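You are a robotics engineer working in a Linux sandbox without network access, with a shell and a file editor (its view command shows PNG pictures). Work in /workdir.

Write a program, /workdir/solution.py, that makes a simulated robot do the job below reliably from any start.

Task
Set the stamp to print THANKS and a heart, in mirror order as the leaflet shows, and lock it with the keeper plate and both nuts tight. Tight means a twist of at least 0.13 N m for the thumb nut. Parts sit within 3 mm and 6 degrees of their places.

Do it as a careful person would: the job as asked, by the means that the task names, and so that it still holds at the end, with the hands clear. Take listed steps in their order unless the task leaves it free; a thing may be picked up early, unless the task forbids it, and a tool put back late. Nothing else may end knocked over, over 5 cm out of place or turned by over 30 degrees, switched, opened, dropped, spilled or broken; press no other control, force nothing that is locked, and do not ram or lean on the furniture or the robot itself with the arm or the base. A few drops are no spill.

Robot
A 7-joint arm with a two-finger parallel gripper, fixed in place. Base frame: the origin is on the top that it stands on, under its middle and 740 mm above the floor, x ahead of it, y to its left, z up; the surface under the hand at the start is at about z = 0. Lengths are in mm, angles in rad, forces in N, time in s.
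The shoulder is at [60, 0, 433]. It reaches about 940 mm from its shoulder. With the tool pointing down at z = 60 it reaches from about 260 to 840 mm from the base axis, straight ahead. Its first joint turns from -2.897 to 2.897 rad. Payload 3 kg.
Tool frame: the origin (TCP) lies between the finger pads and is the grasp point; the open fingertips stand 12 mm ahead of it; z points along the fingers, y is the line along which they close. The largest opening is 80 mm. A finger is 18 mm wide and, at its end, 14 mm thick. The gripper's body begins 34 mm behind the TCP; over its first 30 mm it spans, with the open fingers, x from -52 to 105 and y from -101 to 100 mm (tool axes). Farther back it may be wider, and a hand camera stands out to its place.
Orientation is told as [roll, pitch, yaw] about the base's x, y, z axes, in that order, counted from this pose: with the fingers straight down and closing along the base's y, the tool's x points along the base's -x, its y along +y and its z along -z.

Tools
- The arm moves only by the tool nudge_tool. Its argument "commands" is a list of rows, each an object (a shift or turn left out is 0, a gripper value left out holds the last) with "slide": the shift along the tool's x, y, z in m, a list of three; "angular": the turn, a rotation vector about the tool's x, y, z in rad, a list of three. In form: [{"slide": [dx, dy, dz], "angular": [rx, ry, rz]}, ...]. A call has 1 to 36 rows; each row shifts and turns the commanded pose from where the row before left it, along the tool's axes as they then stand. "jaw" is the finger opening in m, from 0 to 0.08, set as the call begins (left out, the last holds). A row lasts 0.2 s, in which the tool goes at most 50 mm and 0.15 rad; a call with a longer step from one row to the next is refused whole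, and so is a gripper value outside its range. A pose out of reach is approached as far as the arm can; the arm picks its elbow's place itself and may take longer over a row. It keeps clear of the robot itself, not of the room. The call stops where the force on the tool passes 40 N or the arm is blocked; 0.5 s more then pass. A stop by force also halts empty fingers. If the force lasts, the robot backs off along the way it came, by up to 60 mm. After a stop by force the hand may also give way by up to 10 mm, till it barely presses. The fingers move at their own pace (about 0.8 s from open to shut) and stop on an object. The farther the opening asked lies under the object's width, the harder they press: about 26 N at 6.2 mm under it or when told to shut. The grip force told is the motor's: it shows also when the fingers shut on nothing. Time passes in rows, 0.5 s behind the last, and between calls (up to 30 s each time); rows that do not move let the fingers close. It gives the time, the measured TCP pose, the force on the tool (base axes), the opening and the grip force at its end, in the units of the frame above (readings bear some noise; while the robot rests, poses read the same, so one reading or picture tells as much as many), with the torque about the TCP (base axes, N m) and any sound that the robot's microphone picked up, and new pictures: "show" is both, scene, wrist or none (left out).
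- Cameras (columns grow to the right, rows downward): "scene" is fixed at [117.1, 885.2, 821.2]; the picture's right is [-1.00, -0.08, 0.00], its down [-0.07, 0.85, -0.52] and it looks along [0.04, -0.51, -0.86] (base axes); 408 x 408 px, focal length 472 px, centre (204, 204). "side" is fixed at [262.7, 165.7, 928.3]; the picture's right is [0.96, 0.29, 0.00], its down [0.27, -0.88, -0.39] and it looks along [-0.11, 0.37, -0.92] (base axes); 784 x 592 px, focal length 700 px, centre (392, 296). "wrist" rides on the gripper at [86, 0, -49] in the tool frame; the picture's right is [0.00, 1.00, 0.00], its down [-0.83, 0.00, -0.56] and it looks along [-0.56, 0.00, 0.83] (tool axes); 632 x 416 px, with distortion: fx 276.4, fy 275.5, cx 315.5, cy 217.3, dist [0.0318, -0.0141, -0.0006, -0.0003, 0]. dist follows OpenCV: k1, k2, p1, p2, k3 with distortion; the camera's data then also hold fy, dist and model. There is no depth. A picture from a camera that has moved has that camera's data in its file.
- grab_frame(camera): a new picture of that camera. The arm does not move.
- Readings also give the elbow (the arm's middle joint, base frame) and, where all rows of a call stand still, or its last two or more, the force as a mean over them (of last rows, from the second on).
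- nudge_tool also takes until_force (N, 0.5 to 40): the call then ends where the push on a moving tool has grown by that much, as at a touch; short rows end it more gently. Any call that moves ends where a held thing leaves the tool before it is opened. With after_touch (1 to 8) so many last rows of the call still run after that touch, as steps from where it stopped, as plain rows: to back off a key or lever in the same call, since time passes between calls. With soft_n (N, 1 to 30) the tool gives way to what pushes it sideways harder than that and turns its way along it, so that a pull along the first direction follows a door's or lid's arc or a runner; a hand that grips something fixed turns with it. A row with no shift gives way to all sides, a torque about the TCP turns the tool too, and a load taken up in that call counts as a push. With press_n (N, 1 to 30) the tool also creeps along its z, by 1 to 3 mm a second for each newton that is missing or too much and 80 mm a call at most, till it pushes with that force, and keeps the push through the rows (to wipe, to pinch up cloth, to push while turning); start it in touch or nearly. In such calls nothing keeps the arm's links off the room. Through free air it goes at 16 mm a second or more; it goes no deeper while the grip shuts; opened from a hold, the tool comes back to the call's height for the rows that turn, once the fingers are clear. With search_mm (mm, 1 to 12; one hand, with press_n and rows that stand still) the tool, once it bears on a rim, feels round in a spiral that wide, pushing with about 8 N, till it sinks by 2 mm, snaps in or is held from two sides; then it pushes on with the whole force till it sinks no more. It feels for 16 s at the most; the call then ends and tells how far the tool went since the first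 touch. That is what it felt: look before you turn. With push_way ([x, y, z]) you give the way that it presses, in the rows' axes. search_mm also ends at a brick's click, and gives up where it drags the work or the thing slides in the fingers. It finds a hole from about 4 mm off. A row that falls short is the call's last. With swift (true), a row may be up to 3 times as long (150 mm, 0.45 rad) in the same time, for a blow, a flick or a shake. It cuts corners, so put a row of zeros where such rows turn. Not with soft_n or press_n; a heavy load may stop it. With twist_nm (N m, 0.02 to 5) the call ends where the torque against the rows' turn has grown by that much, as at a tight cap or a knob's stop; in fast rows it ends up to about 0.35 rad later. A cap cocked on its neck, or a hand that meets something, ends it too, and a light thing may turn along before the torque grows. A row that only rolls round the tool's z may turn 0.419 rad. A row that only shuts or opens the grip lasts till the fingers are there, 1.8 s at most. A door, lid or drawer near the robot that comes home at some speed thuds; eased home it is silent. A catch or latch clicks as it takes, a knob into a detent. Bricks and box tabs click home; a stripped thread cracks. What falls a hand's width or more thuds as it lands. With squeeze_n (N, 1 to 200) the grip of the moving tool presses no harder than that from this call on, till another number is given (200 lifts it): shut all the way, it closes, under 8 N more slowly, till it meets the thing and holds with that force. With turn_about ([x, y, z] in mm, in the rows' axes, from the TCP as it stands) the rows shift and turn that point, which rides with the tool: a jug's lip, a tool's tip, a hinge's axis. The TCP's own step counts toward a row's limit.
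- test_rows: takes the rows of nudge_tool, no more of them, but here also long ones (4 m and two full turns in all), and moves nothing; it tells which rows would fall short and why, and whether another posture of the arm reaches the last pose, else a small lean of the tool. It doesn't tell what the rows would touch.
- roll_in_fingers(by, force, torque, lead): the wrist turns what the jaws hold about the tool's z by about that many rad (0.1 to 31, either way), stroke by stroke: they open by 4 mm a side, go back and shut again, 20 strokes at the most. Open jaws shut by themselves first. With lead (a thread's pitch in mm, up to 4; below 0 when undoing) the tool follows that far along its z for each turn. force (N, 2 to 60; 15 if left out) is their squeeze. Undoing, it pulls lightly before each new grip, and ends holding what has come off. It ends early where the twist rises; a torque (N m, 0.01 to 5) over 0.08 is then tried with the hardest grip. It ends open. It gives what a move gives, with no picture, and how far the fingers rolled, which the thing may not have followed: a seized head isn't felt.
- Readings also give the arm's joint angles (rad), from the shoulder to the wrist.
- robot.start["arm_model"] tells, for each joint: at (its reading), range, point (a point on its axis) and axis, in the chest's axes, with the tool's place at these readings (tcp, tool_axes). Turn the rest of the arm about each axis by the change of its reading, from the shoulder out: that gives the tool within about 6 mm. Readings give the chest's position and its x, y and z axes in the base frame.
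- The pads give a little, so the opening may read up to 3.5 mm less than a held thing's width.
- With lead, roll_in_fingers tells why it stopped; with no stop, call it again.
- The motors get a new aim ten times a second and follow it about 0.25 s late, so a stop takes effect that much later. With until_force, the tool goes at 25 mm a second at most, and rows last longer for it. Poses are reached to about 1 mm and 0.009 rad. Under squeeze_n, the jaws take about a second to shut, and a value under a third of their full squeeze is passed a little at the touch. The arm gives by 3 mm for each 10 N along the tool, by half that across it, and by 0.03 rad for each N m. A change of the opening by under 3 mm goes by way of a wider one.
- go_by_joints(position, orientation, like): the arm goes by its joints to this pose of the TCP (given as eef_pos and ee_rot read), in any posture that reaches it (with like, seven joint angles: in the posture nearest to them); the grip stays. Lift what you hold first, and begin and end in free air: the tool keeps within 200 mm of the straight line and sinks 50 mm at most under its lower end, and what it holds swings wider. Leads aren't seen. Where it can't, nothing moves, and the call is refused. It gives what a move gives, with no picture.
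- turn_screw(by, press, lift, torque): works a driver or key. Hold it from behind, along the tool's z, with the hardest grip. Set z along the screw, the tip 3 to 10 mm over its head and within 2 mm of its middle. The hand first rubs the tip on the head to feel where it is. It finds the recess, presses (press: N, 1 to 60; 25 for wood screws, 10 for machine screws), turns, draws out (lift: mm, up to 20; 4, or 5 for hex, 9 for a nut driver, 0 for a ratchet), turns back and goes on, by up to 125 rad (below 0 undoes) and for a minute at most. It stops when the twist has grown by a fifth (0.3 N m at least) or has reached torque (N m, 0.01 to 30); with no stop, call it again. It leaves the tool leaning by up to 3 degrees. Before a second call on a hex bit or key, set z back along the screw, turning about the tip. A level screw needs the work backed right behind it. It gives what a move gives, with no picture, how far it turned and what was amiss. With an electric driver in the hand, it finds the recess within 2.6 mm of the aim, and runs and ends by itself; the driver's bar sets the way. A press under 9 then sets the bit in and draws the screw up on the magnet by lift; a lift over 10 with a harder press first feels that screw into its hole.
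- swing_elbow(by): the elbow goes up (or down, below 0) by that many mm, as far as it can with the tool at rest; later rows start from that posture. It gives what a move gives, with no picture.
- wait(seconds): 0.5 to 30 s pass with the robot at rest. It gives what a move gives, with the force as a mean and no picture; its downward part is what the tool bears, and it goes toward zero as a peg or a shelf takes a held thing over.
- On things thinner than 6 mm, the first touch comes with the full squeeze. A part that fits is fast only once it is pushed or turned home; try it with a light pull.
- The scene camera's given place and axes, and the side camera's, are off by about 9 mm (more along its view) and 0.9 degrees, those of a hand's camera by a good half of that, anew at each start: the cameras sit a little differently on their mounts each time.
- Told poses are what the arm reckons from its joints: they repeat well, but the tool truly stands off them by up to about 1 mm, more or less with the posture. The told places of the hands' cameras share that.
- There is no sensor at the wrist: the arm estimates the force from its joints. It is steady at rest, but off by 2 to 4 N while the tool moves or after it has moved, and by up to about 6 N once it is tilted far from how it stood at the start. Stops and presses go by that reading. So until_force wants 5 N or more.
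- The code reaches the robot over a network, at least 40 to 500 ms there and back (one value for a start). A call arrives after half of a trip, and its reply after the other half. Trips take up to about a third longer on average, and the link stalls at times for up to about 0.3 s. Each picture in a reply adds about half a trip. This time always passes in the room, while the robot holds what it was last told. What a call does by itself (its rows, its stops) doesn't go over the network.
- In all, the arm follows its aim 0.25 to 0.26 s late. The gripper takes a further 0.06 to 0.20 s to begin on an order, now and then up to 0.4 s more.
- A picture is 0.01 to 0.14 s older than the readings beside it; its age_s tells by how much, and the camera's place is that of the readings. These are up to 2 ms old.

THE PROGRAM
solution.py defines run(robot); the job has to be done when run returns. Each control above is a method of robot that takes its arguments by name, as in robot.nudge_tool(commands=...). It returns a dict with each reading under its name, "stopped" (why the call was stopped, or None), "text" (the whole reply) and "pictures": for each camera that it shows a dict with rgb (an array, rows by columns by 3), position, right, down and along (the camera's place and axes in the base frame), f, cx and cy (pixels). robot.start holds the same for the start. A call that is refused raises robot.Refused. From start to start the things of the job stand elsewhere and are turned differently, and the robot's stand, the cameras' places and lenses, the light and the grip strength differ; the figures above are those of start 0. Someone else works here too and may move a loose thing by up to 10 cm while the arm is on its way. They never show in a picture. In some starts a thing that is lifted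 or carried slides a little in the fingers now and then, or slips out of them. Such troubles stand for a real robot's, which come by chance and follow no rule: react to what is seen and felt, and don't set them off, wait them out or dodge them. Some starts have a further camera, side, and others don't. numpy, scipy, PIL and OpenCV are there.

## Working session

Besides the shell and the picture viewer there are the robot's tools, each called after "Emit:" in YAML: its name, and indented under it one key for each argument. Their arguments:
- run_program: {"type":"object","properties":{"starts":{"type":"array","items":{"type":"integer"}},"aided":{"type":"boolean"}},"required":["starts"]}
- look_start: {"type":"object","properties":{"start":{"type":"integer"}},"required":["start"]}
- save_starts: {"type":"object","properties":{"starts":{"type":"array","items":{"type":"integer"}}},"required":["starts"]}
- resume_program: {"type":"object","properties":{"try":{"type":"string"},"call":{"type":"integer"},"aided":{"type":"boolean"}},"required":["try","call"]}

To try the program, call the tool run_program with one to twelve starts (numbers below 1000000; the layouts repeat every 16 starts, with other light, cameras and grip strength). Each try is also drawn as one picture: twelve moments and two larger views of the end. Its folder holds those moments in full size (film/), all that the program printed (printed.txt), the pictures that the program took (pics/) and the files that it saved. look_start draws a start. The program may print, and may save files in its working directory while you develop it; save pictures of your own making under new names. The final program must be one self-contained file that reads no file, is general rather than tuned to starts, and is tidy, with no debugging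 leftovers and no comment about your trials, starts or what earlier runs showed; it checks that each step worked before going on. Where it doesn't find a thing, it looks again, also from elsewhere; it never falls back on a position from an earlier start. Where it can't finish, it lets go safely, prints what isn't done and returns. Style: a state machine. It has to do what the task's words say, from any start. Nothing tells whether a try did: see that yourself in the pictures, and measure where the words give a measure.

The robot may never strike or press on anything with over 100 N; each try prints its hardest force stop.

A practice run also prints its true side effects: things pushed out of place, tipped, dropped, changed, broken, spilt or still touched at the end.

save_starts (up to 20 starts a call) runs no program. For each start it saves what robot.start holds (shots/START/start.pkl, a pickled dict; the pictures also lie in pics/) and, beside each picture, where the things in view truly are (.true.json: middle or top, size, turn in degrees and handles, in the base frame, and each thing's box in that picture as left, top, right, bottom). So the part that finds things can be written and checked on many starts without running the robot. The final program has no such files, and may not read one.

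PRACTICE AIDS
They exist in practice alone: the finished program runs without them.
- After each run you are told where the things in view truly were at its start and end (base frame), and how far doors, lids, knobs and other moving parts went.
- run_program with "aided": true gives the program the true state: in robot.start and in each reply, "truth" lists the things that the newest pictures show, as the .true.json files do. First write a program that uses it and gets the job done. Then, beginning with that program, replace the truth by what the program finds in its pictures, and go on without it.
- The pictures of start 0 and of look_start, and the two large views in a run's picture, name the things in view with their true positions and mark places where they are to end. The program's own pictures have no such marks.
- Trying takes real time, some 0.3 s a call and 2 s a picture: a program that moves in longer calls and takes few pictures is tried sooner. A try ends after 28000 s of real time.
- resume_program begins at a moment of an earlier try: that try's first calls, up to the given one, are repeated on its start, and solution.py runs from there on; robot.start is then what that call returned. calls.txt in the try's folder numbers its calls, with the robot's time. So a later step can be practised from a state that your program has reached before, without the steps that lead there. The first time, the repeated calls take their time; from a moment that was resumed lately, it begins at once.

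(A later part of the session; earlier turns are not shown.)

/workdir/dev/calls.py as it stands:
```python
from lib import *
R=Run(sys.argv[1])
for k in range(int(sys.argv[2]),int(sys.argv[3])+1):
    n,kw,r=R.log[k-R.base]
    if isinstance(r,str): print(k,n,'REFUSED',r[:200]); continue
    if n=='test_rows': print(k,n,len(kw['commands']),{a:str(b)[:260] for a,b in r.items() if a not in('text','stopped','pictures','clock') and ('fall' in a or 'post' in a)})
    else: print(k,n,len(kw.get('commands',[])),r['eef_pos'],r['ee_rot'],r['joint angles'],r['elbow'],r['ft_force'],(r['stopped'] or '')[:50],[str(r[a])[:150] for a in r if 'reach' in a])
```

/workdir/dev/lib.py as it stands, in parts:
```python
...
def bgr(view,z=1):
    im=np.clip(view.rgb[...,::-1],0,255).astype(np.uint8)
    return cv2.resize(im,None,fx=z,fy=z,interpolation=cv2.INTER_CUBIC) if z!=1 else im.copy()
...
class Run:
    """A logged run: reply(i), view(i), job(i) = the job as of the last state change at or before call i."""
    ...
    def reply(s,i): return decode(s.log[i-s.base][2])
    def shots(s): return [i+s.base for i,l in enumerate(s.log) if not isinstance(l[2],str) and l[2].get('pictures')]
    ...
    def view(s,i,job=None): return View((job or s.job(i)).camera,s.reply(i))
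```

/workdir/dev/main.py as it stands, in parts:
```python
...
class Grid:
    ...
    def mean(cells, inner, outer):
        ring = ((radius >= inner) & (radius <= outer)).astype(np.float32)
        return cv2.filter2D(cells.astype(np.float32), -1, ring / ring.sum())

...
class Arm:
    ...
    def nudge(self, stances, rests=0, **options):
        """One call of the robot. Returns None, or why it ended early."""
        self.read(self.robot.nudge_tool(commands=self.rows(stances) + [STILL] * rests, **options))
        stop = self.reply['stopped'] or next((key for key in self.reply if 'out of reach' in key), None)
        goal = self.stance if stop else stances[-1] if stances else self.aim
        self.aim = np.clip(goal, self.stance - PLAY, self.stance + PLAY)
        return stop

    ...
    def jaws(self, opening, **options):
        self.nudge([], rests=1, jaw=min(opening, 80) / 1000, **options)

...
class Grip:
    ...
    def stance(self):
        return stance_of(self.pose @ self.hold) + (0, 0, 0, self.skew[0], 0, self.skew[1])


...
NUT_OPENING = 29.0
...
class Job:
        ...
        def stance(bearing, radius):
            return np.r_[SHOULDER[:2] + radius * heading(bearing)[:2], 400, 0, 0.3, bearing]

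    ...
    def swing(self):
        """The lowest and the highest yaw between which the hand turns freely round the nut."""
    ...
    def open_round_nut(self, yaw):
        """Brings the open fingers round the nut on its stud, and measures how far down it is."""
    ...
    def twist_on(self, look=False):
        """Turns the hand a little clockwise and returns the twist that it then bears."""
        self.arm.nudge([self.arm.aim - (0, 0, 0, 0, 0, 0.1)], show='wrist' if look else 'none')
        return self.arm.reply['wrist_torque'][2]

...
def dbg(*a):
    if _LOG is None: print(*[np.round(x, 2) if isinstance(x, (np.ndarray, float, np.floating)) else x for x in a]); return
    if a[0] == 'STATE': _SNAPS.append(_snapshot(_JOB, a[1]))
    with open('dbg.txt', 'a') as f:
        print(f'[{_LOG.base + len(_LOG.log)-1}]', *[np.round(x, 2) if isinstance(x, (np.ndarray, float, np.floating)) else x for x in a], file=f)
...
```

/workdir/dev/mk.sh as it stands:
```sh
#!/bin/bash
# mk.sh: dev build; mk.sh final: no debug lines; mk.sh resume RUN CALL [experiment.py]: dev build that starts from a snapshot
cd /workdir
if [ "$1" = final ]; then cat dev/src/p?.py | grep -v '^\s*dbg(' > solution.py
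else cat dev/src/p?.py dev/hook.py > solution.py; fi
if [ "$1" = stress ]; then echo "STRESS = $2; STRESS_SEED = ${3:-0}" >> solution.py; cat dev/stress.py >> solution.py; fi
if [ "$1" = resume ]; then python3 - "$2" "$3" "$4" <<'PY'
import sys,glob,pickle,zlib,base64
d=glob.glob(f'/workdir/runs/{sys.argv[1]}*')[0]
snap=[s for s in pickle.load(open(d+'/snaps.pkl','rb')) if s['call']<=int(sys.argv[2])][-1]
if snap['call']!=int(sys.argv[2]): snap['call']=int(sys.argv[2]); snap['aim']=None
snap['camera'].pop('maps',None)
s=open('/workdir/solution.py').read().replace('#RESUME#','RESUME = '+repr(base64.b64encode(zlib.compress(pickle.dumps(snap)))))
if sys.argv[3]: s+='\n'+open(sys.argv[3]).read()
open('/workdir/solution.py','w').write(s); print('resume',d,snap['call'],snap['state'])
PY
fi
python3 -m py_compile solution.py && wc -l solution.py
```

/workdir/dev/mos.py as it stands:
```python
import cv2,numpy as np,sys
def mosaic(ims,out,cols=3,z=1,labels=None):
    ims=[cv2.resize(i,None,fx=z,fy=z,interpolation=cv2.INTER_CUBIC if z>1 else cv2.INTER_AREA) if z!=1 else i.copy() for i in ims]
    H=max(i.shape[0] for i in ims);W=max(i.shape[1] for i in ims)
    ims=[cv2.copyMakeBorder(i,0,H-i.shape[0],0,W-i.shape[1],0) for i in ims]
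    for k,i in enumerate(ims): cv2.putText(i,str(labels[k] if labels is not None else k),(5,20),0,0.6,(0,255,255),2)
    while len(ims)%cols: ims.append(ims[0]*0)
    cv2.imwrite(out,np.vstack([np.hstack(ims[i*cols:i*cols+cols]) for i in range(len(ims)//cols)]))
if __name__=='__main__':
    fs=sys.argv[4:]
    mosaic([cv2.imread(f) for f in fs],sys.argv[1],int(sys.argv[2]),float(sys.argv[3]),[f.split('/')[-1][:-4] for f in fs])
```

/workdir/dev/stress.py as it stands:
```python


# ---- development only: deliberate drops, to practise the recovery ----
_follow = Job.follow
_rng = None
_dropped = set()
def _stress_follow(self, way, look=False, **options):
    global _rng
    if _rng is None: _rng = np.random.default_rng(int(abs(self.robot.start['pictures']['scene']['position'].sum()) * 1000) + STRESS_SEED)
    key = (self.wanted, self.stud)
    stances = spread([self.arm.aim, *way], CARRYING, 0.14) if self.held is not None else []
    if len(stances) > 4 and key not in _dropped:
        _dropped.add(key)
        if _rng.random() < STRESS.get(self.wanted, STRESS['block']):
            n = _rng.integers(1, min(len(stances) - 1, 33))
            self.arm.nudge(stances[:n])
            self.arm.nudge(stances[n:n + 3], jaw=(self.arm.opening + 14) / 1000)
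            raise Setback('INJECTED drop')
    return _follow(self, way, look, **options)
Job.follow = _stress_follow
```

```bash
cd /workdir/dev && ls -t | head -70 | tr '\n' ' '; echo; grep -l "wrist_torque\|twist_on" *.py | tr '\n' ' '; ls /workdir/runs | tr '\n' ' '
```

```text
main.py t31.py t30.py src t32.py x8.py mk.sh stress.py x9.py t29.py t28.py t27.py t26.py t25.py t22.py t21.py t24.py t23.py ed.py lib.py hook.py old stats.py t20.py t19.py t18.py t17.py t16.py t15.py calls.py t14.py t13.py show.py sum.sh x7.py x6.py x5.py x4.py x3.py x2.py x1.py t12.py replay8.py t11.py t10.py t9.py mount13.pkl t8.py t7.py leaf11.pkl leaf10.pkl leaf9.pkl leaf8.pkl leaf7.pkl leaf6.pkl leaf5.pkl leaf4.pkl leaf3.pkl leaf2.pkl leaf1.pkl leaf0.pkl t6.py showlog.py exp_base.py t5.py t4.py t3.py glyph6.npy glyph5.npy glyph4.npy 
exp_base.py main.py t31.py x2.py x3.py x4.py x5.py x6.py 002_start13 003_start13 004_start13 005_start4 006_start13 007_start0 007_start1 007_start10 007_start11 007_start2 007_start3 007_start4 007_start5 007_start6 007_start7 007_start8 007_start9 008_start13 009_start13 010_start13 011_start13 012_start13 013_start13 014_start13 015_start13 016_start13 017_start13 018_start0 018_start1 018_start2 018_start3 018_start4 018_start5 018_start6 018_start7 019_start0 019_start1 019_start2 019_start4 019_start5 019_start7 020_start0 021_start0 022_start0 023_start10 023_start11 023_start8 023_start9 024_start10 024_start12 024_start14 024_start15 024_start8 024_start9 
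```

```bash
cd /workdir && for d in runs/018_* runs/019_* runs/023_* runs/024_*; do echo -n "$(basename $d): "; grep -h "^Twist" $d/printed.txt | sed 's/.*about //; s/ N m.*//' | tr '\n' ' '; echo; done | paste - - - 
```

```text
018_start0: 	018_start1: 	018_start2: 
018_start3: 	018_start4: 	018_start5: 
018_start6: 	018_start7: 	019_start0: 
019_start1: 0.19 0.22 	019_start2: 0.16 0.29 	019_start4: 0.22 0.26 
019_start5: 0.15 0.18 	019_start7: 	023_start10: 
023_start11: 0.27 0.19 	023_start8: 	023_start9: 
024_start10: 0.17 0.18 	024_start12: 0.24 0.25 	024_start14: 0.16 0.19 
024_start15: 0.11 0.19 	024_start8: 	024_start9: 
```

```bash
cd /workdir/dev && for f in x3 x4 x5 x6 x7; do echo "--- $f"; cat $f.py; done | cut -c1-220; for r in 011 012 013 014 015 016 017; do echo "== $r"; tail -8 ../runs/${r}_start13/dbg.txt | cut -c1-260; done
```

```text
--- x3
def experiment(job):
    arm = job.arm
    def rep(tag):
        r = arm.reply; dbg(tag, r['clock'], r['ee_rot'][2], r['eef_pos'], r['wrist_torque'][2], r['ft_force'], r['grip_width'], r['grip_force'], (r['stopped'] or '')[:60])
    job.set_nut()
    az = azimuth(arm.stance); lo, hi = az - 1.4, az + 2.8
    height = 25.0
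    for k in range(14):
        a = arm.aim
        b = np.r_[a[:2], max(a[2] - (a[5] - lo) / 6.283, 19 + NUT_HOLD), a[3:5], lo]
        arm.nudge([], rests=1, jaw=0, squeeze_n=10)
        stop = arm.nudge(between(a, b, 5, 0.3), twist_nm=0.15); rep('turned')
        arm.jaws(31); job.held = None
        top = np.r_[apply(job.frame.pose, (job.stud, 0, height + NUT_HOLD)), 0, 0, hi]
        arm.nudge(between(arm.aim, np.r_[arm.aim[:5], hi], 5, 0.4), rests=1)
        v = arm.look()
        job.refit_frame(v)
        seen = fit([v], Thing('nut', job.frame.pose @ rigid((job.stud, 0, height))), (0.3, 0.3, 3, .01, .01, .01), reach=5)
        t = twist_of(inv(job.frame.pose) @ seen.pose); dbg('nut', t[:3], seen.support); height = t[2]
        arm.settle(np.r_[apply(job.frame.pose, (job.stud, 0, max(height, 19) + NUT_HOLD)), 0, 0, hi])
        if height < 19.2: break
    for k in range(4): arm.read(job.robot.wait(seconds=3)); rep('wait')
    arm.nudge([], rests=1, jaw=0, squeeze_n=200); rep('shut')
    for k in range(5):
        arm.nudge(between(arm.aim, arm.aim - (0, 0, 0, 0, 0, 0.2), 1, 0.05), rests=1); rep(k)
        for _ in range(2): arm.read(job.robot.wait(seconds=2)); rep('wait')
    arm.jaws(33); rep('open')
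    v = job.rise(50, look=True)
    job.refit_frame(v)
--- x4
def experiment(job):
    arm = job.arm; job.held = None
    def rep(tag, n=6):
        T = []
        for _ in range(n): arm.read(job.robot.wait(seconds=0.5)); T.append(arm.reply['wrist_torque'][2])
        r = job.robot.grab_frame(camera='wrist')
        t = [(x['centre'], x.get('turn', x.get('yaw'))) for x in r.get('truth', []) if x['name'] in ('thumb nut', 'stamp frame') and x['centre'][2] > 10]
        dbg(tag, arm.reply['ee_rot'][2], np.mean(T), np.std(T), T, arm.opening, t)
        return r
    r = rep('open'); dbg([x for x in r['truth'] if x['name'] == 'thumb nut'])
    arm.nudge([], rests=1, jaw=0, squeeze_n=200); rep('shut')
    for k in range(24):
        arm.nudge([arm.aim - (0, 0, 0, 0, 0, 0.1)]); rep(k)
    arm.jaws(33); rep('open')
    v = job.rise(50, look=True)
    job.refit_frame(v)
--- x5
def experiment(job):
    arm = job.arm; job.held = None
    def rep(tag):
        r = job.robot.grab_frame(camera='wrist')
        t = [(x['centre'], x['yaw']) for x in r.get('truth', []) if x['name'] in ('thumb nut', 'stamp frame') and x['centre'][2] > 10]
        dbg(tag, arm.reply['clock'], arm.reply['ee_rot'][2], arm.reply['wrist_torque'][2], arm.opening, t, arm.reply.get('fingers rolled'), arm.reply.get('strokes'), arm.reply['stopped'])
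    arm.nudge([], rests=1, squeeze_n=200)
    for T in (0.1, 0.14, 0.18, 0.22, 0.26, 0.3, 0.4):
        arm.read(job.robot.roll_in_fingers(by=3, force=15, torque=T, lead=1.0)); arm.aim = arm.stance; rep(T)
        arm.settle(np.r_[apply(job.frame.pose, (job.stud, 0, 19 + NUT_HOLD)), 0, 0, arm.aim[5]])
    for speed in (0.2, 0.41):
        arm.move([np.r_[arm.aim[:5], 2.2]])
        arm.nudge([], rests=1, jaw=0, squeeze_n=200)
        arm.nudge(between(arm.aim, arm.aim - (0, 0, 0, 0, 0, 1.6), 1, speed)); rep(('fast', speed))
        arm.jaws(33); rep('open')
    v = job.rise(50, look=True)
    job.refit_frame(v)
--- x6
def experiment(job):
    arm = job.arm; job.held = None
    def rep(tag):
        r = job.robot.grab_frame(camera='wrist')
        t = [(x['centre'], x['yaw']) for x in r.get('truth', []) if x['name'] in ('thumb nut', 'stamp frame') and x['centre'][0] < 520]
        dbg(tag, arm.reply['clock'], arm.reply['ee_rot'][2], arm.reply['wrist_torque'][2], arm.opening, t, arm.reply.get('fingers rolled'), arm.reply.get('strokes'), arm.reply['stopped'])
    rep('start')
    az = azimuth(job.at_nut(0))
    for dy, force, T in ((1.2, 60, 0.135), (1.5, 60, 0.135), (0.9, 60, 0.135), (0.2, 60, 0.135), (1.2, 60, 0.16), (1.5, 60, 0.19), (1.5, 15, 0.135), (0.9, 15, 0.135)):
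        arm.move([job.at_nut(az + dy)], turn=0.4); arm.settle(job.at_nut(az + dy))
        arm.roll(by=1.1, force=force, torque=T, lead=1.0); rep((dy, force, T))
    arm.move([job.at_nut(az + 1.2)], turn=0.4); arm.settle(job.at_nut(az + 1.2))
    arm.jaws(0, squeeze_n=25); out = []
    for k in range(16):
        arm.nudge([arm.aim - (0, 0, 0, 0, 0, 0.1)]); out.append((arm.reply['wrist_torque'][2], arm.opening))
    dbg(out); rep('end')
--- x7
def experiment(job):
    def rep(tag):
        r = job.robot.grab_frame(camera='wrist')
        dbg(tag, [(x['centre'], x['yaw']) for x in r.get('truth', []) if x['name'] in ('thumb nut', 'stamp frame') and x['centre'][0] < 520])
    global TWIST_GRIP
    job.twists = {STUD_X: 0.2}
    for g in (15, 15, 25):
        TWIST_GRIP = g
        rep('before'); dbg(job.tighten()); rep('after')
== 011
[197] 10 0.44 [605.7, 253.2, 34.0] [0.46, 0.01, 0.22] [-0.14, -2.51, 2.63] 20.5 24.0 None
[198] 11 0.4 [605.8, 253.2, 34.0] [0.43, 0.07, 0.32] [1.04, -4.0, 2.25] 20.5 23.6 None
[199] 12 0.36 [605.8, 253.2, 34.0] [0.47, 0.07, 0.14] [0.89, -3.51, 1.37] 20.5 24.1 None
[200] 13 0.32 [605.8, 253.1, 34.0] [0.31, -0.03, 0.18] [0.03, -3.11, 1.12] 20.9 23.9 None
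[201] 14 0.28 [605.8, 253.1, 34.0] [0.37, -0.21, 0.29] [-0.19, -2.66, 0.51] 20.9 24.2 None
[202] 15 0.24 [605.8, 253.1, 34.0] [0.37, -0.19, 0.24] [-0.47, -2.62, 1.09] 20.9 23.8 None
[203] open 0.24 [605.8, 253.1, 33.9] [0.31, -0.23, 0.1] [-0.56, -2.05, 0.55] 33.1 0.0 None
[204]    refit frame [-0.6   0.06  0.    0.   -0.   -0.16] 0.98
== 012
[287] 3 522.8 2.43 [605.8, 252.2, 33.9] 0.29 [0.6, 0.6, 2.2] 20.5 24.3 
[288] wait 525.5 2.43 [605.8, 252.2, 33.9] 0.34 [0.0, 0.0, 1.1] 20.5 23.8 
[289] wait 528.1 2.43 [605.8, 252.2, 33.9] 0.26 [0.2, -0.6, 0.7] 20.5 24.2 
[290] 4 530.1 2.23 [605.9, 252.2, 33.9] 0.2 [2.0, 2.2, 2.0] 21.3 24.1 
[291] wait 532.8 2.23 [605.9, 252.2, 33.9] 0.07 [2.2, 2.3, 2.1] 21.3 24.1 
[292] wait 535.5 2.23 [605.9, 252.2, 33.9] 0.12 [1.9, 1.8, 2.5] 21.3 24.1 
[293] open 537.0 2.23 [605.9, 252.1, 33.8] 0.09 [0.5, -1.5, 1.8] 33.1 0.0 
[294]    refit frame [-0.54 -0.06 -0.01 -0.   -0.   -0.33] 0.77
== 013
[439] 18 0.34 0.08 0.07 [-0.01, 0.03, 0.07, 0.05, 0.18, 0.18] 20.5 [([507.0, 244.0, 14.0], 4.0), ([606.0, 252.0, 24.0], -151.0)]
[447] 19 0.24 -0.03 0.04 [0.0, -0.07, -0.06, 0.03, -0.02, -0.06] 19.8 [([507.0, 244.0, 14.0], 4.0), ([606.0, 252.0, 24.0], -150.0)]
[455] 20 0.15 0.04 0.03 [0.09, 0.01, 0.04, 0.05, 0.05, 0.02] 19.4 [([507.0, 244.0, 14.0], 4.0), ([606.0, 252.0, 24.0], -150.0)]
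[463] 21 0.05 0.25 0.02 [0.27, 0.2, 0.27, 0.24, 0.25, 0.26] 19.8 [([507.0, 244.0, 14.0], 4.0), ([606.0, 252.0, 24.0], -151.0)]
[471] 22 -0.05 0.1 0.03 [0.11, 0.07, 0.12, 0.15, 0.05, 0.11] 20.1 [([507.0, 244.0, 14.0], 4.0), ([606.0, 252.0, 24.0], -151.0)]
[479] 23 -0.15 0.06 0.05 [0.09, 0.02, -0.02, 0.07, 0.08, 0.15] 20.5 [([507.0, 244.0, 14.0], 4.0), ([606.0, 252.0, 24.0], -151.0)]
[487] open -0.15 -0.0 0.01 [0.0, -0.02, -0.01, 0.0, 0.02, -0.01] 32.7 [([507.0, 244.0, 14.0], 4.0), ([606.0, 252.0, 24.0], -151.0)]
[488]    refit frame [-0.44 -0.51 -0.    0.    0.   -0.5 ] 1.0
== 014
[287] 0.26 557.5 -1.07 0.07 33.1 [([507.0, 244.0, 14.0], 4.0), ([606.0, 252.0, 24.0], -145.0)] 3.0 3 None
[290] 0.3 582.5 -0.94 0.02 33.4 [([507.0, 244.0, 14.0], 4.0), ([606.0, 251.0, 24.0], -146.0)] 3.0 3 None
[293] 0.4 607.5 -0.8 0.08 33.8 [([506.0, 244.0, 14.0], 4.0), ([606.0, 250.0, 24.0], -146.0)] 3.0 3 None
[298] ('fast', 0.2) 618.0 0.6 0.13 20.9 [([506.0, 244.0, 14.0], 4.0), ([606.0, 250.0, 24.0], -151.0)] None None None
[300] open 619.8 0.59 0.04 33.1 [([506.0, 244.0, 14.0], 4.0), ([606.0, 250.0, 24.0], -151.0)] None None None
[304] ('fast', 0.41) 626.2 0.59 0.15 21.3 [([506.0, 244.0, 14.0], 4.0), ([606.0, 251.0, 24.0], -151.0)] None None None
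[306] open 628.0 0.59 0.0 33.1 [([506.0, 244.0, 14.0], 4.0), ([606.0, 251.0, 24.0], -151.0)] None None None
[307]    refit frame [-0.38 -0.88 -0.   -0.    0.   -0.84] 0.95
== 015
[517]    nut [-100.18    0.04   19.19] 0.96
[522]    refit frame [-0.22 -0.05  0.   -0.    0.    0.07] 0.77
[523]    refit frame [-0.03  0.36  0.   -0.    0.    0.09] 0.57
[524]    refit frame [-0.23  0.07 -0.    0.   -0.    0.1 ] 0.86
[527]    refit frame [ 0.38 -0.76 -0.   -0.   -0.   -0.31] 0.87
[527]    nut [-100.26    0.05   19.  ] 0.94
[529]    roll None 1.1 -1.15
[529] STATE GIVE_UP nut 973.5
== 016
[443] (0.9, 60, 0.135) 782.2 0.86 0.02 32.7 [([505.0, 243.0, 14.0], 5.0), ([406.0, 235.0, 24.0], -63.0)] 0.89 2 the twist at the wrist rose to the torque asked for
[447] (0.2, 60, 0.135) 796.8 0.81 0.08 31.9 [([505.0, 243.0, 14.0], 5.0), ([406.0, 235.0, 24.0], -63.0)] 0.0 2 the twist at the wrist rose to the torque asked for
[451] (1.2, 60, 0.16) 812.4 1.64 0.01 32.7 [([505.0, 243.0, 14.0], 5.0), ([406.0, 235.0, 24.0], -63.0)] 0.04 2 the twist at the wrist rose to the torque asked for
[455] (1.5, 60, 0.19) 828.9 1.63 0.07 33.8 [([505.0, 243.0, 14.0], 5.0), ([406.0, 235.0, 24.0], -63.0)] 0.38 2 the twist at the wrist rose to the torque asked for
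[459] (1.5, 15, 0.135) 844.7 1.62 0.08 33.8 [([505.0, 243.0, 14.0], 5.0), ([406.0, 235.0, 24.0], -63.0)] 0.37 2 the twist at the wrist rose to the torque asked for
[463] (0.9, 15, 0.135) 861.7 1.12 0.1 33.1 [([505.0, 243.0, 14.0], 5.0), ([406.0, 235.0, 24.0], -63.0)] 1.1 2 None
[482] [(-0.08, 19.8), (0.18, 19.8), (0.35, 20.1), (0.07, 20.9), (0.2, 20.9), (0.06, 21.3), (0.04, 20.9), (-0.08, 20.5), (-0.16, 19.8), (0.26, 19.8), (0.29, 20.5), (0.2, 20.9), (0.21, 21.3), (0.12, 21.3), (0.1, 20.9), (-0.06, 20.5)]
[483] end 880.2 0.2 -0.06 20.5 [([505.0, 243.0, 14.0], 5.0), ([406.0, 235.0, 24.0], -64.0)] None None None
== 017
[551]    nut [-100.14    0.     19.39] 0.98
[559]    refit frame [-0.    0.21  0.    0.   -0.    0.15] 1.0
[563]    refit frame [-0.24 -0.03 -0.    0.   -0.   -0.18] 0.84
[567]    refit frame [-0.07 -0.09  0.   -0.    0.    0.19] 0.74
[571]    refit frame [ 0.02  0.13 -0.    0.   -0.    0.13] 0.83
[575]    twist 0.01 [0.15 0.27 0.29] [20.1 19.8 19.8 20.1 20.5 20.9 21.3 20.9 20.5 20.1 19.8 20.1 20.5 20.9 21.3 20.9 20.5 20.1 19.8 20.1] 0.2
[576] State.CHOOSE
[577] after [([506.0, 244.0, 14.0], 5.0), ([406.0, 236.0, 24.0], -64.0)]
```

```bash
cd /workdir && cat > dev/x10.py <<'E'
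def experiment(job):
    arm = job.arm; out = []
    def rep(tag):
        r = job.robot.grab_frame(camera='wrist')
        dbg(tag, [(x['centre'], x['yaw']) for x in r.get('truth', []) if x['name'] in ('thumb nut', 'stamp frame') and x['centre'][2] > 10])
    low, high = job.swing()
    for g in (None, None, 25, 25, None, 200):
        job.open_round_nut(high); rep(('before', g))
        if g: arm.jaws(0, squeeze_n=g)
        rows = []
        for k in range(int((high - low) / 0.1)):
            t = job.twist_on(); w = arm.opening; f = arm.reply['grip_force']
            arm.nudge([], rests=1)
            rows.append((arm.stance[5], t, arm.reply['wrist_torque'][2], w, f))
            if g and k > 28 and rows[-1][3] > rows[-2][3] + 0.2: break
        arm.jaws(NUT_OPENING); out.append((g, np.array(rows))); rep(('after', g))
    _pickle.dump(out, open('tw.pkl', 'wb'))
E
dev/mk.sh resume 024_start15 505 dev/x10.py
```

```text
resume /workdir/runs/024_start15 505 TIGHTEN
2239 solution.py
```

Emit:
resume_program:
  try: "024_start15"
  call: 505
  aided: true

```text
start 15: the program ran to its end; ended at 1364 s after 474 calls; force stops 0; side effects: none; picture: runs/025_start15/film.png
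truly, at the start (base frame, mm): stamp frame middle [415.0, -314.0, 14.0], turned 111.0 degrees; letter t block middle [278.0, 91.0, 13.0], turned 127.0 degrees; letter h block middle [266.0, -97.0, 13.0], turned 71.0 degrees; letter a block middle [412.0, 86.0, 13.0], turned -84.0 degrees; letter n block middle [383.0, 47.0, 13.0], turned 48.0 degrees; letter k block middle [447.0, 47.0, 13.0], turned -125.0 degrees; letter s block middle [612.0, -44.0, 13.0], turned -76.0 degrees; heart block middle [507.0, 85.0, 13.0], turned 46.0 degrees; keeper plate middle [324.0, -37.0, 15.0], turned -44.0 degrees; thumb nut middle [477.0, -84.0, 6.0], turned -114.0 degrees; thumb nut middle [439.0, -45.0, 6.0], turned -65.0 degrees; leaflet middle [656.0, 115.0, 133.0], turned -46.0 degrees; plate rest middle [324.0, -37.0, 6.0], turned -44.0 degrees
truly, at the end (base frame, mm): stamp frame middle [412.0, -315.0, 14.0], turned 110.0 degrees; letter t block middle [432.0, -366.0, 21.0], turned -70.0 degrees; letter h block middle [425.0, -349.0, 21.0], turned -70.0 degrees; letter a block middle [419.0, -333.0, 21.0], turned -70.0 degrees; letter n block middle [413.0, -316.0, 21.0], turned -70.0 degrees; letter k block middle [407.0, -299.0, 21.0], turned -70.0 degrees; letter s block middle [401.0, -282.0, 21.0], turned -70.0 degrees; heart block middle [395.0, -265.0, 21.0], turned -70.0 degrees; keeper plate middle [413.0, -315.0, 16.0], turned -70.0 degrees; thumb nut middle [476.0, -107.0, 6.0], turned -114.0 degrees; thumb nut middle [447.0, -409.0, 24.0], turned -161.0 degrees; plate rest middle [324.0, -36.0, 6.0], turned -44.0 degrees
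```

```bash
cd /workdir && grep "before\|after" runs/025_start15/dbg.txt | cut -c1-200; cat > dev/t33.py <<'E'
import pickle,numpy as np,cv2
out=pickle.load(open('/workdir/runs/025_start15/tw.pkl','rb'))
im=np.full((3*260,1100,3),255,np.uint8)
def plot(row,x,y,c):
    p=np.c_[1050-(x+1.8)*270,row*260+140-y*330].astype(np.int32); cv2.polylines(im,[p],False,c,1,cv2.LINE_AA)
for r in range(3):
    for v in (-.2,-.1,0,.1,.2,.3): cv2.line(im,(0,int(r*260+140-v*330)),(1100,int(r*260+140-v*330)),(0,0,0) if v==0 else (220,220,220),1)
cols=[(0,0,255),(255,0,0),(0,150,0)]
idle=[o for g,o in out if g is None]
for o,c in zip(idle,cols): plot(0,o[:,0],(o[:,1]+o[:,2])/2,c)
m=np.mean([(o[:,1]+o[:,2])/2 for o in idle],0)
print('white',np.std(np.concatenate([o[:,1]-o[:,2] for o in idle]))/2**.5,'between',np.std([(o[:,1]+o[:,2])/2-m for o in idle])*1.22,'pattern',m.std(),m.mean(), 'move-rest',np.mean([o[:,1]-o[:,2] for o in idle]))
for (g,o),c in zip([(g,o) for g,o in out if g],cols):
    plot(1,o[:,0],(o[:,1]+o[:,2])/2-m[:len(o)],c); plot(2,o[:,0],(o[:,3]-20.3)/4,c); print(g,o[:,4].min(),o[:,4].max(),np.round((o[:,1]+o[:,2])/2-m[:len(o)],2).tolist())
cv2.imwrite('/tmp/a.png',im)
E
python3 dev/t33.py
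```

```text
[510] ('before', None) [([413.0, -315.0, 14.0], 110.0), ([447.0, -409.0, 24.0], -140.0)]
[596] ('after', None) [([413.0, -315.0, 14.0], 110.0), ([447.0, -409.0, 24.0], -140.0)]
[601] ('before', None) [([413.0, -315.0, 14.0], 110.0), ([447.0, -409.0, 24.0], -140.0)]
[687] ('after', None) [([413.0, -315.0, 14.0], 110.0), ([447.0, -409.0, 24.0], -140.0)]
[692] ('before', 25) [([413.0, -315.0, 14.0], 110.0), ([447.0, -409.0, 24.0], -140.0)]
[755] ('after', 25) [([413.0, -315.0, 14.0], 110.0), ([447.0, -409.0, 24.0], -155.0)]
[759] ('before', 25) [([413.0, -315.0, 14.0], 110.0), ([447.0, -409.0, 24.0], -155.0)]
[822] ('after', 25) [([412.0, -315.0, 14.0], 110.0), ([447.0, -409.0, 24.0], -156.0)]
[826] ('before', None) [([412.0, -315.0, 14.0], 110.0), ([447.0, -409.0, 24.0], -156.0)]
[912] ('after', None) [([412.0, -315.0, 14.0], 110.0), ([447.0, -409.0, 24.0], -156.0)]
[916] ('before', 200) [([412.0, -315.0, 14.0], 110.0), ([447.0, -409.0, 24.0], -156.0)]
[979] ('after', 200) [([412.0, -315.0, 14.0], 110.0), ([447.0, -409.0, 24.0], -161.0)]
white 0.028496208302669423 between 0.07519276040238991 pattern 0.04134191280158951 -0.10757936507936508 move-rest -0.0034126984126984132
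25 21.0 25.6 [0.14, 0.27, 0.03, 0.28, 0.25, 0.02, 0.08, 0.01, 0.04, -0.04, -0.01, 0.26, 0.09, 0.17, 0.0, 0.02, -0.09, -0.16, -0.19, 0.17, 0.11, -0.1, 0.06, 0.02, -0.22, 0.04, -0.0, 0.15, 0.13, 0.11]
25 19.0 23.5 [-0.03, 0.03, -0.1, 0.14, 0.26, 0.11, 0.2, 0.08, 0.05, 0.04, -0.06, 0.14, 0.13, 0.12, 0.19, 0.09, 0.14, -0.14, -0.06, 0.16, 0.2, 0.12, 0.16, 0.2, -0.14, -0.16, -0.08, 0.25, 0.21, 0.17]
200 30.4 31.6 [0.0, 0.01, -0.3, 0.18, 0.19, 0.05, 0.24, 0.18, 0.05, 0.13, 0.0, -0.14, 0.33, 0.21, 0.12, 0.22, 0.04, -0.08, -0.16, -0.05, 0.31, 0.04, 0.18, 0.07, -0.0, 0.04, -0.09, 0.02, 0.31, 0.29]
```

View /tmp/a.png

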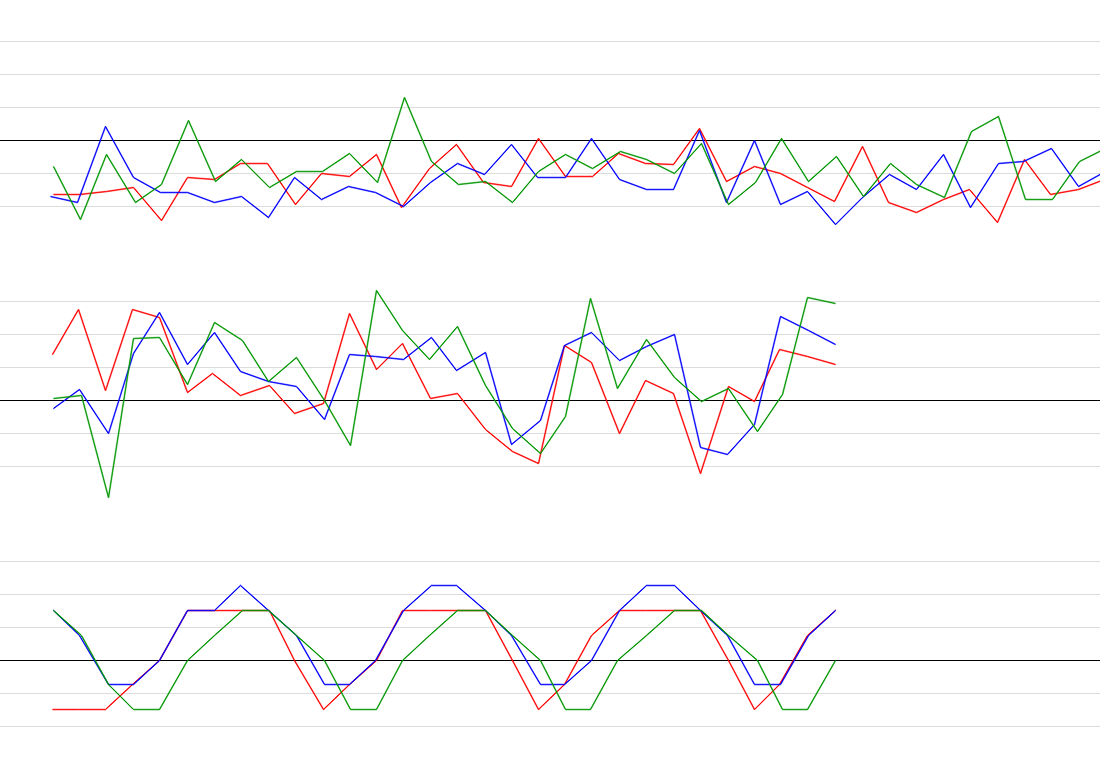

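```bash
cd /workdir/dev && cat show.py; awk '/STATE SET_PLATE/{n++} n>=1' ../runs/024_start8/dbg.txt | cut -c1-200 | head -30; echo; awk '/STATE SET_PLATE/{n++} n>=1' ../runs/024_start10/dbg.txt | grep -v "refit\|lumps" | cut -c1-200 | head -64
```

```text
"""show.py RUN zoom cols call[:x,y,z[:half]] ... -> /tmp/a.png"""
from lib import *
R=Run(sys.argv[1]); z=float(sys.argv[2]); ims=[]
for a in sys.argv[4:]:
    p=a.split(':'); i=int(p[0]); v=R.view(i); im=bgr(v)
    if len(p)>1:
        u=v.project(np.array([eval(p[1])],float))[0]; h=int(p[2]) if len(p)>2 else 60
        im=cv2.getRectSubPix(im,(2*h,2*h),tuple(u.tolist()))
    im=cv2.resize(im,None,fx=z,fy=z,interpolation=cv2.INTER_CUBIC); cv2.putText(im,str(i),(3,14),0,.5,(0,255,255)); ims.append(im)
c=int(sys.argv[3]); H=max(i.shape[0] for i in ims); W=max(i.shape[1] for i in ims)
out=np.zeros((H*((len(ims)+c-1)//c),W*c,3),np.uint8)
for k,im in enumerate(ims): out[k//c*H:k//c*H+im.shape[0],k%c*W:k%c*W+im.shape[1]]=im
cv2.imwrite('/tmp/a.png',out); print(R.shots())
[279] STATE SET_PLATE plate 439.5
[282] SETBACK INJECTED drop
[282] STATE RECOVER plate 442.4
[283]    DROPPED [605.08 188.6   50.96   1.  ]
[284] STATE EXAMINE plate 445.0
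[286] STATE FIND_PLATE plate 446.4
[293]    plate? 0.8 [590.3  167.57   7.41   0.01   0.56   3.05] 20.69 0.97
[293] STATE APPROACH plate 457.7
[298]    unwind True [ 0.12  0.1   0.12  2.2  -0.01  0.84 -0.82] [587.2  130.8  338.1   -0.    -0.     1.07]
[298] SETBACK no grip has room
[298] STATE RECOVER plate 467.3
[299] STATE EXAMINE plate 468.5
[301] STATE FIND_PLATE plate 470.7
[308]    plate? 0.7 [590.56 167.25   7.11   0.01   0.56   3.06] 20.71 0.98
[308] STATE APPROACH plate 480.4
[313]    unwind True [ 0.18  0.1   0.12  2.2  -0.02  0.84 -2.59] [578.   164.5  338.     0.     0.     2.91]
[313] SETBACK no grip has room
[313] STATE RECOVER plate 489.6
[314] STATE EXAMINE plate 490.8
[316] STATE FIND_PLATE plate 493.0
[323]    plate? 0.66 [590.53 167.31   6.7    0.02   0.56   3.06] 20.61 0.97
[323] STATE APPROACH plate 502.5
[323]    unwind False [ 0.77  0.62 -0.45  2.05  0.34  0.68 -0.6 ] [592.6  166.9  145.1    0.     0.15   0.7 ]
[323] SETBACK no grip has room
[323] STATE RECOVER plate 502.5
[324] STATE EXAMINE plate 507.5
[326] STATE FIND_PLATE plate 509.7
[333]    plate? 0.74 [590.13 167.02   7.14   0.01   0.56   3.05] 20.65 0.99
[333] STATE APPROACH plate 519.3
[338]    unwind True [0.3  0.1  0.01 2.2  0.   0.84 1.1 ] [576.6  166.   337.6    0.    -0.    -0.79]

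[231] STATE SET_PLATE plate 360.8
[234] SETBACK INJECTED drop
[234] STATE RECOVER plate 363.4
[235]    DROPPED [493.77 186.78  50.56   1.  ]
[236] STATE EXAMINE plate 366.1
[238] STATE FIND_PLATE plate 367.7
[245]    plate? 0.8 [481.03 149.66  -0.3   -0.     0.     2.81] 0.16 0.93
[245] STATE APPROACH plate 377.5
[246]    grip [486.56 165.63  12.36   0.     0.     2.81] False 10.2 24.2 10.08 1 13.0
[247]    measure plate [480.88 149.32  -0.43] 160.85 0.0 0.91
[247] STATE GRIP plate 383.5
[251]    shut [-0.82 -0.49  0.54  0.   -0.   -0.  ] 21.8 0.0
[251] SETBACK the fingers shut to 21.8 mm
[251] STATE RECOVER plate 390.1
[253] STATE EXAMINE plate 392.6
[255] STATE FIND_PLATE plate 394.1
[262]    plate? 0.66 [481.31 146.78  -0.27   0.     0.01   2.81] 0.28 0.93
[262] STATE APPROACH plate 404.0
[263]    grip [486.84 162.74  12.36   0.     0.    -0.33] False 10.2 24.2 10.08 1 13.0
[264]    measure plate [481.91 146.46  -0.44] 160.77 0.0 0.92
[264] STATE GRIP plate 410.0
[268]    shut [ 0.02  0.09  0.24 -0.    0.    0.  ] 9.4 38.3
[268] STATE PUT_ASIDE plate 416.9
[269]    aside [423.55  13.6   12.6    0.     0.    -0.06] 0.0
[273] STATE APPROACH plate 424.8
[273] STATE SEARCH plate 424.8
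[273] STATE EXAMINE plate 424.8
[275] STATE FIND_PLATE plate 426.4
[282]    plate? 0.82 [422.11  -3.16  -0.42  -0.01   0.     3.08] 0.26 0.92
[282] STATE APPROACH plate 436.0
[283]    grip [422.11  -3.16  12.36   0.     0.     3.08] True 43.4 57.4 2.08 1 13.0
[284]    measure plate [422.51  -2.44  -0.43] 176.36 0.0 0.84
[284] STATE GRIP plate 442.6
[288]    shut [-0.11 -0.36  0.34  0.   -0.    0.  ] 46.5 0.1
[288] SETBACK the fingers shut to 46.5 mm
[288] STATE RECOVER plate 449.0
[290] STATE EXAMINE plate 451.5
[292] STATE FIND_PLATE plate 452.9
[299]    plate? 0.72 [423.06  -2.98  -1.3    0.    -0.02   3.08] 0.67 0.87
[299] STATE APPROACH plate 462.8
[300]    grip [423.06  -2.98  12.36   0.     0.    -0.06] True 43.4 57.4 2.08 1 13.0
[301]    measure plate [422.65  -2.62  -0.44] 176.43 0.0 0.9
[301] STATE GRIP plate 469.4
[305]    shut [ 0.15 -0.08  0.74  0.    0.    0.  ] 43.2 37.9
[305] STATE SET_PLATE plate 476.3
[307]    load [ 0.51 -0.22  0.7   0.03  0.41 -0.08] 0.72 43.2
[310]    down [   0.34    0.14    0.1     0.19    0.31 -178.97] [-1.1, 2.0, 0.8] True
[312]    built plate [-1.05  0.52 14.7   0.19  0.04  0.  ] 1.44 0.97
[312] STATE CHOOSE plate 487.6
[312] STATE APPROACH nut 487.6
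[313]    grip [311.84  88.52  14.56   0.     0.     0.  ] True 20.4 37.4 1.04 1 35.0
[314]    measure nut [310.02  88.12  -0.44] -0.71 0.0 0.92
[314] STATE GRIP nut 490.0
[318]    shut [-0.62  0.38  0.44  0.    0.    0.  ] 20.5 38.0
[318] STATE SET_NUT nut 496.5
[320]    load [ 0.05  0.02  0.49 -0.01  0.93  0.  ] 0.88 20.5
[323]    down [ 0.21  0.23  0.05  0.07  0.16 29.69] [0.6, 0.7, -0.4] True
[324] STATE RUN_DOWN nut 505.7
[326]    nut [100.04  -0.28  25.99] 0.96
[330] STATE RUN_DOWN nut 518.2
[332]    nut [100.13  -0.45  25.47] 0.95
[338] STATE RUN_DOWN nut 531.8
[340]    nut [100.14  -0.39  24.83] 0.95
[344] STATE RUN_DOWN nut 543.6
```

```bash
cd /workdir/dev && python3 calls.py 024_start10 248 252 | cut -c1-230; python3 calls.py 024_start10 285 289 | cut -c1-230; grep -n "stop" ../runs/024_start10/calls.txt | head; python3 - <<'E'
from lib import *
R=Run('024_start10')
for k,(n,kw,r) in enumerate(R.log):
    if not isinstance(r,str) and r.get('stopped') and 'changed' not in r['stopped']: print(k,r['stopped'][:200],r['ft_force'])
ims=[]
for tag,i in (('024_start8',289),('024_start8',293),('024_start10',247),('024_start14',647)):
    R=Run(tag); i=max(s for s in R.shots() if s<=i); im=bgr(R.view(i)); cv2.putText(im,f'{tag} {i}',(3,14),0,.5,(0,255,255)); ims.append(im)
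cv2.imwrite('/tmp/a.png',np.vstack([np.hstack(ims[:2]),np.hstack(ims[2:])]))
E
```

```text
248 nudge_tool 4 [486.0, 165.7, 37.6] [-0.002, -0.005, 2.807] [-0.054, 0.744, 0.257, 2.306, -0.981, 0.202, -1.698] [333.0, 6.0, 612.2] [1.0, 0.9, 0.3]  []
249 nudge_tool 11 [486.0, 165.2, 12.8] [-0.003, -0.004, 2.807] [-0.003, 0.813, 0.199, 2.255, -1.023, 0.162, -1.655] [345.0, 15.0, 591.7] [0.2, 2.4, 4.8]  []
250 nudge_tool 2 [486.0, 165.2, 12.8] [-0.003, -0.004, 2.807] [-0.003, 0.813, 0.199, 2.255, -1.023, 0.162, -1.655] [345.0, 15.0, 591.7] [0.2, 2.4, 5.3]  []
251 nudge_tool 1 [485.6, 164.8, 12.9] [0.002, -0.004, 2.805] [0.0, 0.812, 0.197, 2.257, -1.023, 0.168, -1.651] [345.0, 16.0, 592.1] [0.6, 3.0, 2.0] stopped in row 1: the force on the tool passed its []
252 nudge_tool 1 [485.9, 165.1, 12.9] [0.0, -0.004, 2.805] [0.0, 0.812, 0.197, 2.255, -1.023, 0.166, -1.651] [345.0, 16.0, 592.1] [1.6, 2.7, 1.2]  []
285 nudge_tool 4 [422.1, -3.1, 38.0] [-0.002, -0.002, 3.083] [-0.382, 0.677, 0.115, 2.468, -1.529, 0.072, -1.847] [305.9, -88.9, 628.0] [-1.0, 2.2, 0.8]  []
286 nudge_tool 11 [422.6, -2.6, 12.6] [-0.002, -0.002, 3.083] [-0.363, 0.768, 0.096, 2.386, -1.676, 0.065, -1.7] [323.1, -91.1, 602.9] [-1.3, 1.0, 2.4]  []
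287 nudge_tool 2 [422.6, -2.6, 12.6] [-0.002, -0.002, 3.083] [-0.363, 0.768, 0.096, 2.386, -1.676, 0.065, -1.7] [323.1, -91.1, 602.9] [-0.9, 1.0, 2.3]  []
288 nudge_tool 1 [422.4, -2.8, 12.7] [0.0, -0.002, 3.081] [-0.361, 0.768, 0.096, 2.386, -1.681, 0.068, -1.691] [323.1, -91.0, 604.1] [-0.9, 1.8, 0.8] stopped in row 1: the force on the tool passed its []
289 nudge_tool 1 [422.4, -2.8, 12.7] [0.0, 0.0, 3.081] [-0.363, 0.768, 0.096, 2.386, -1.682, 0.066, -1.691] [323.1, -91.0, 604.1] [-0.6, 1.5, 0.0]  []
251 stopped in row 1: the force on the tool passed its limit at 40 N (the readings are from after the stop); the commanded pose is now the measured one [0.6, 3.0, 2.0]
266 stopped in row 11: the force on the tool passed its limit at 40 N (the readings are from after the stop); the commanded pose is now the measured one [0.9, 2.3, 0.0]
288 stopped in row 1: the force on the tool passed its limit at 40 N (the readings are from after the stop); the commanded pose is now the measured one [-0.9, 1.8, 0.8]
```

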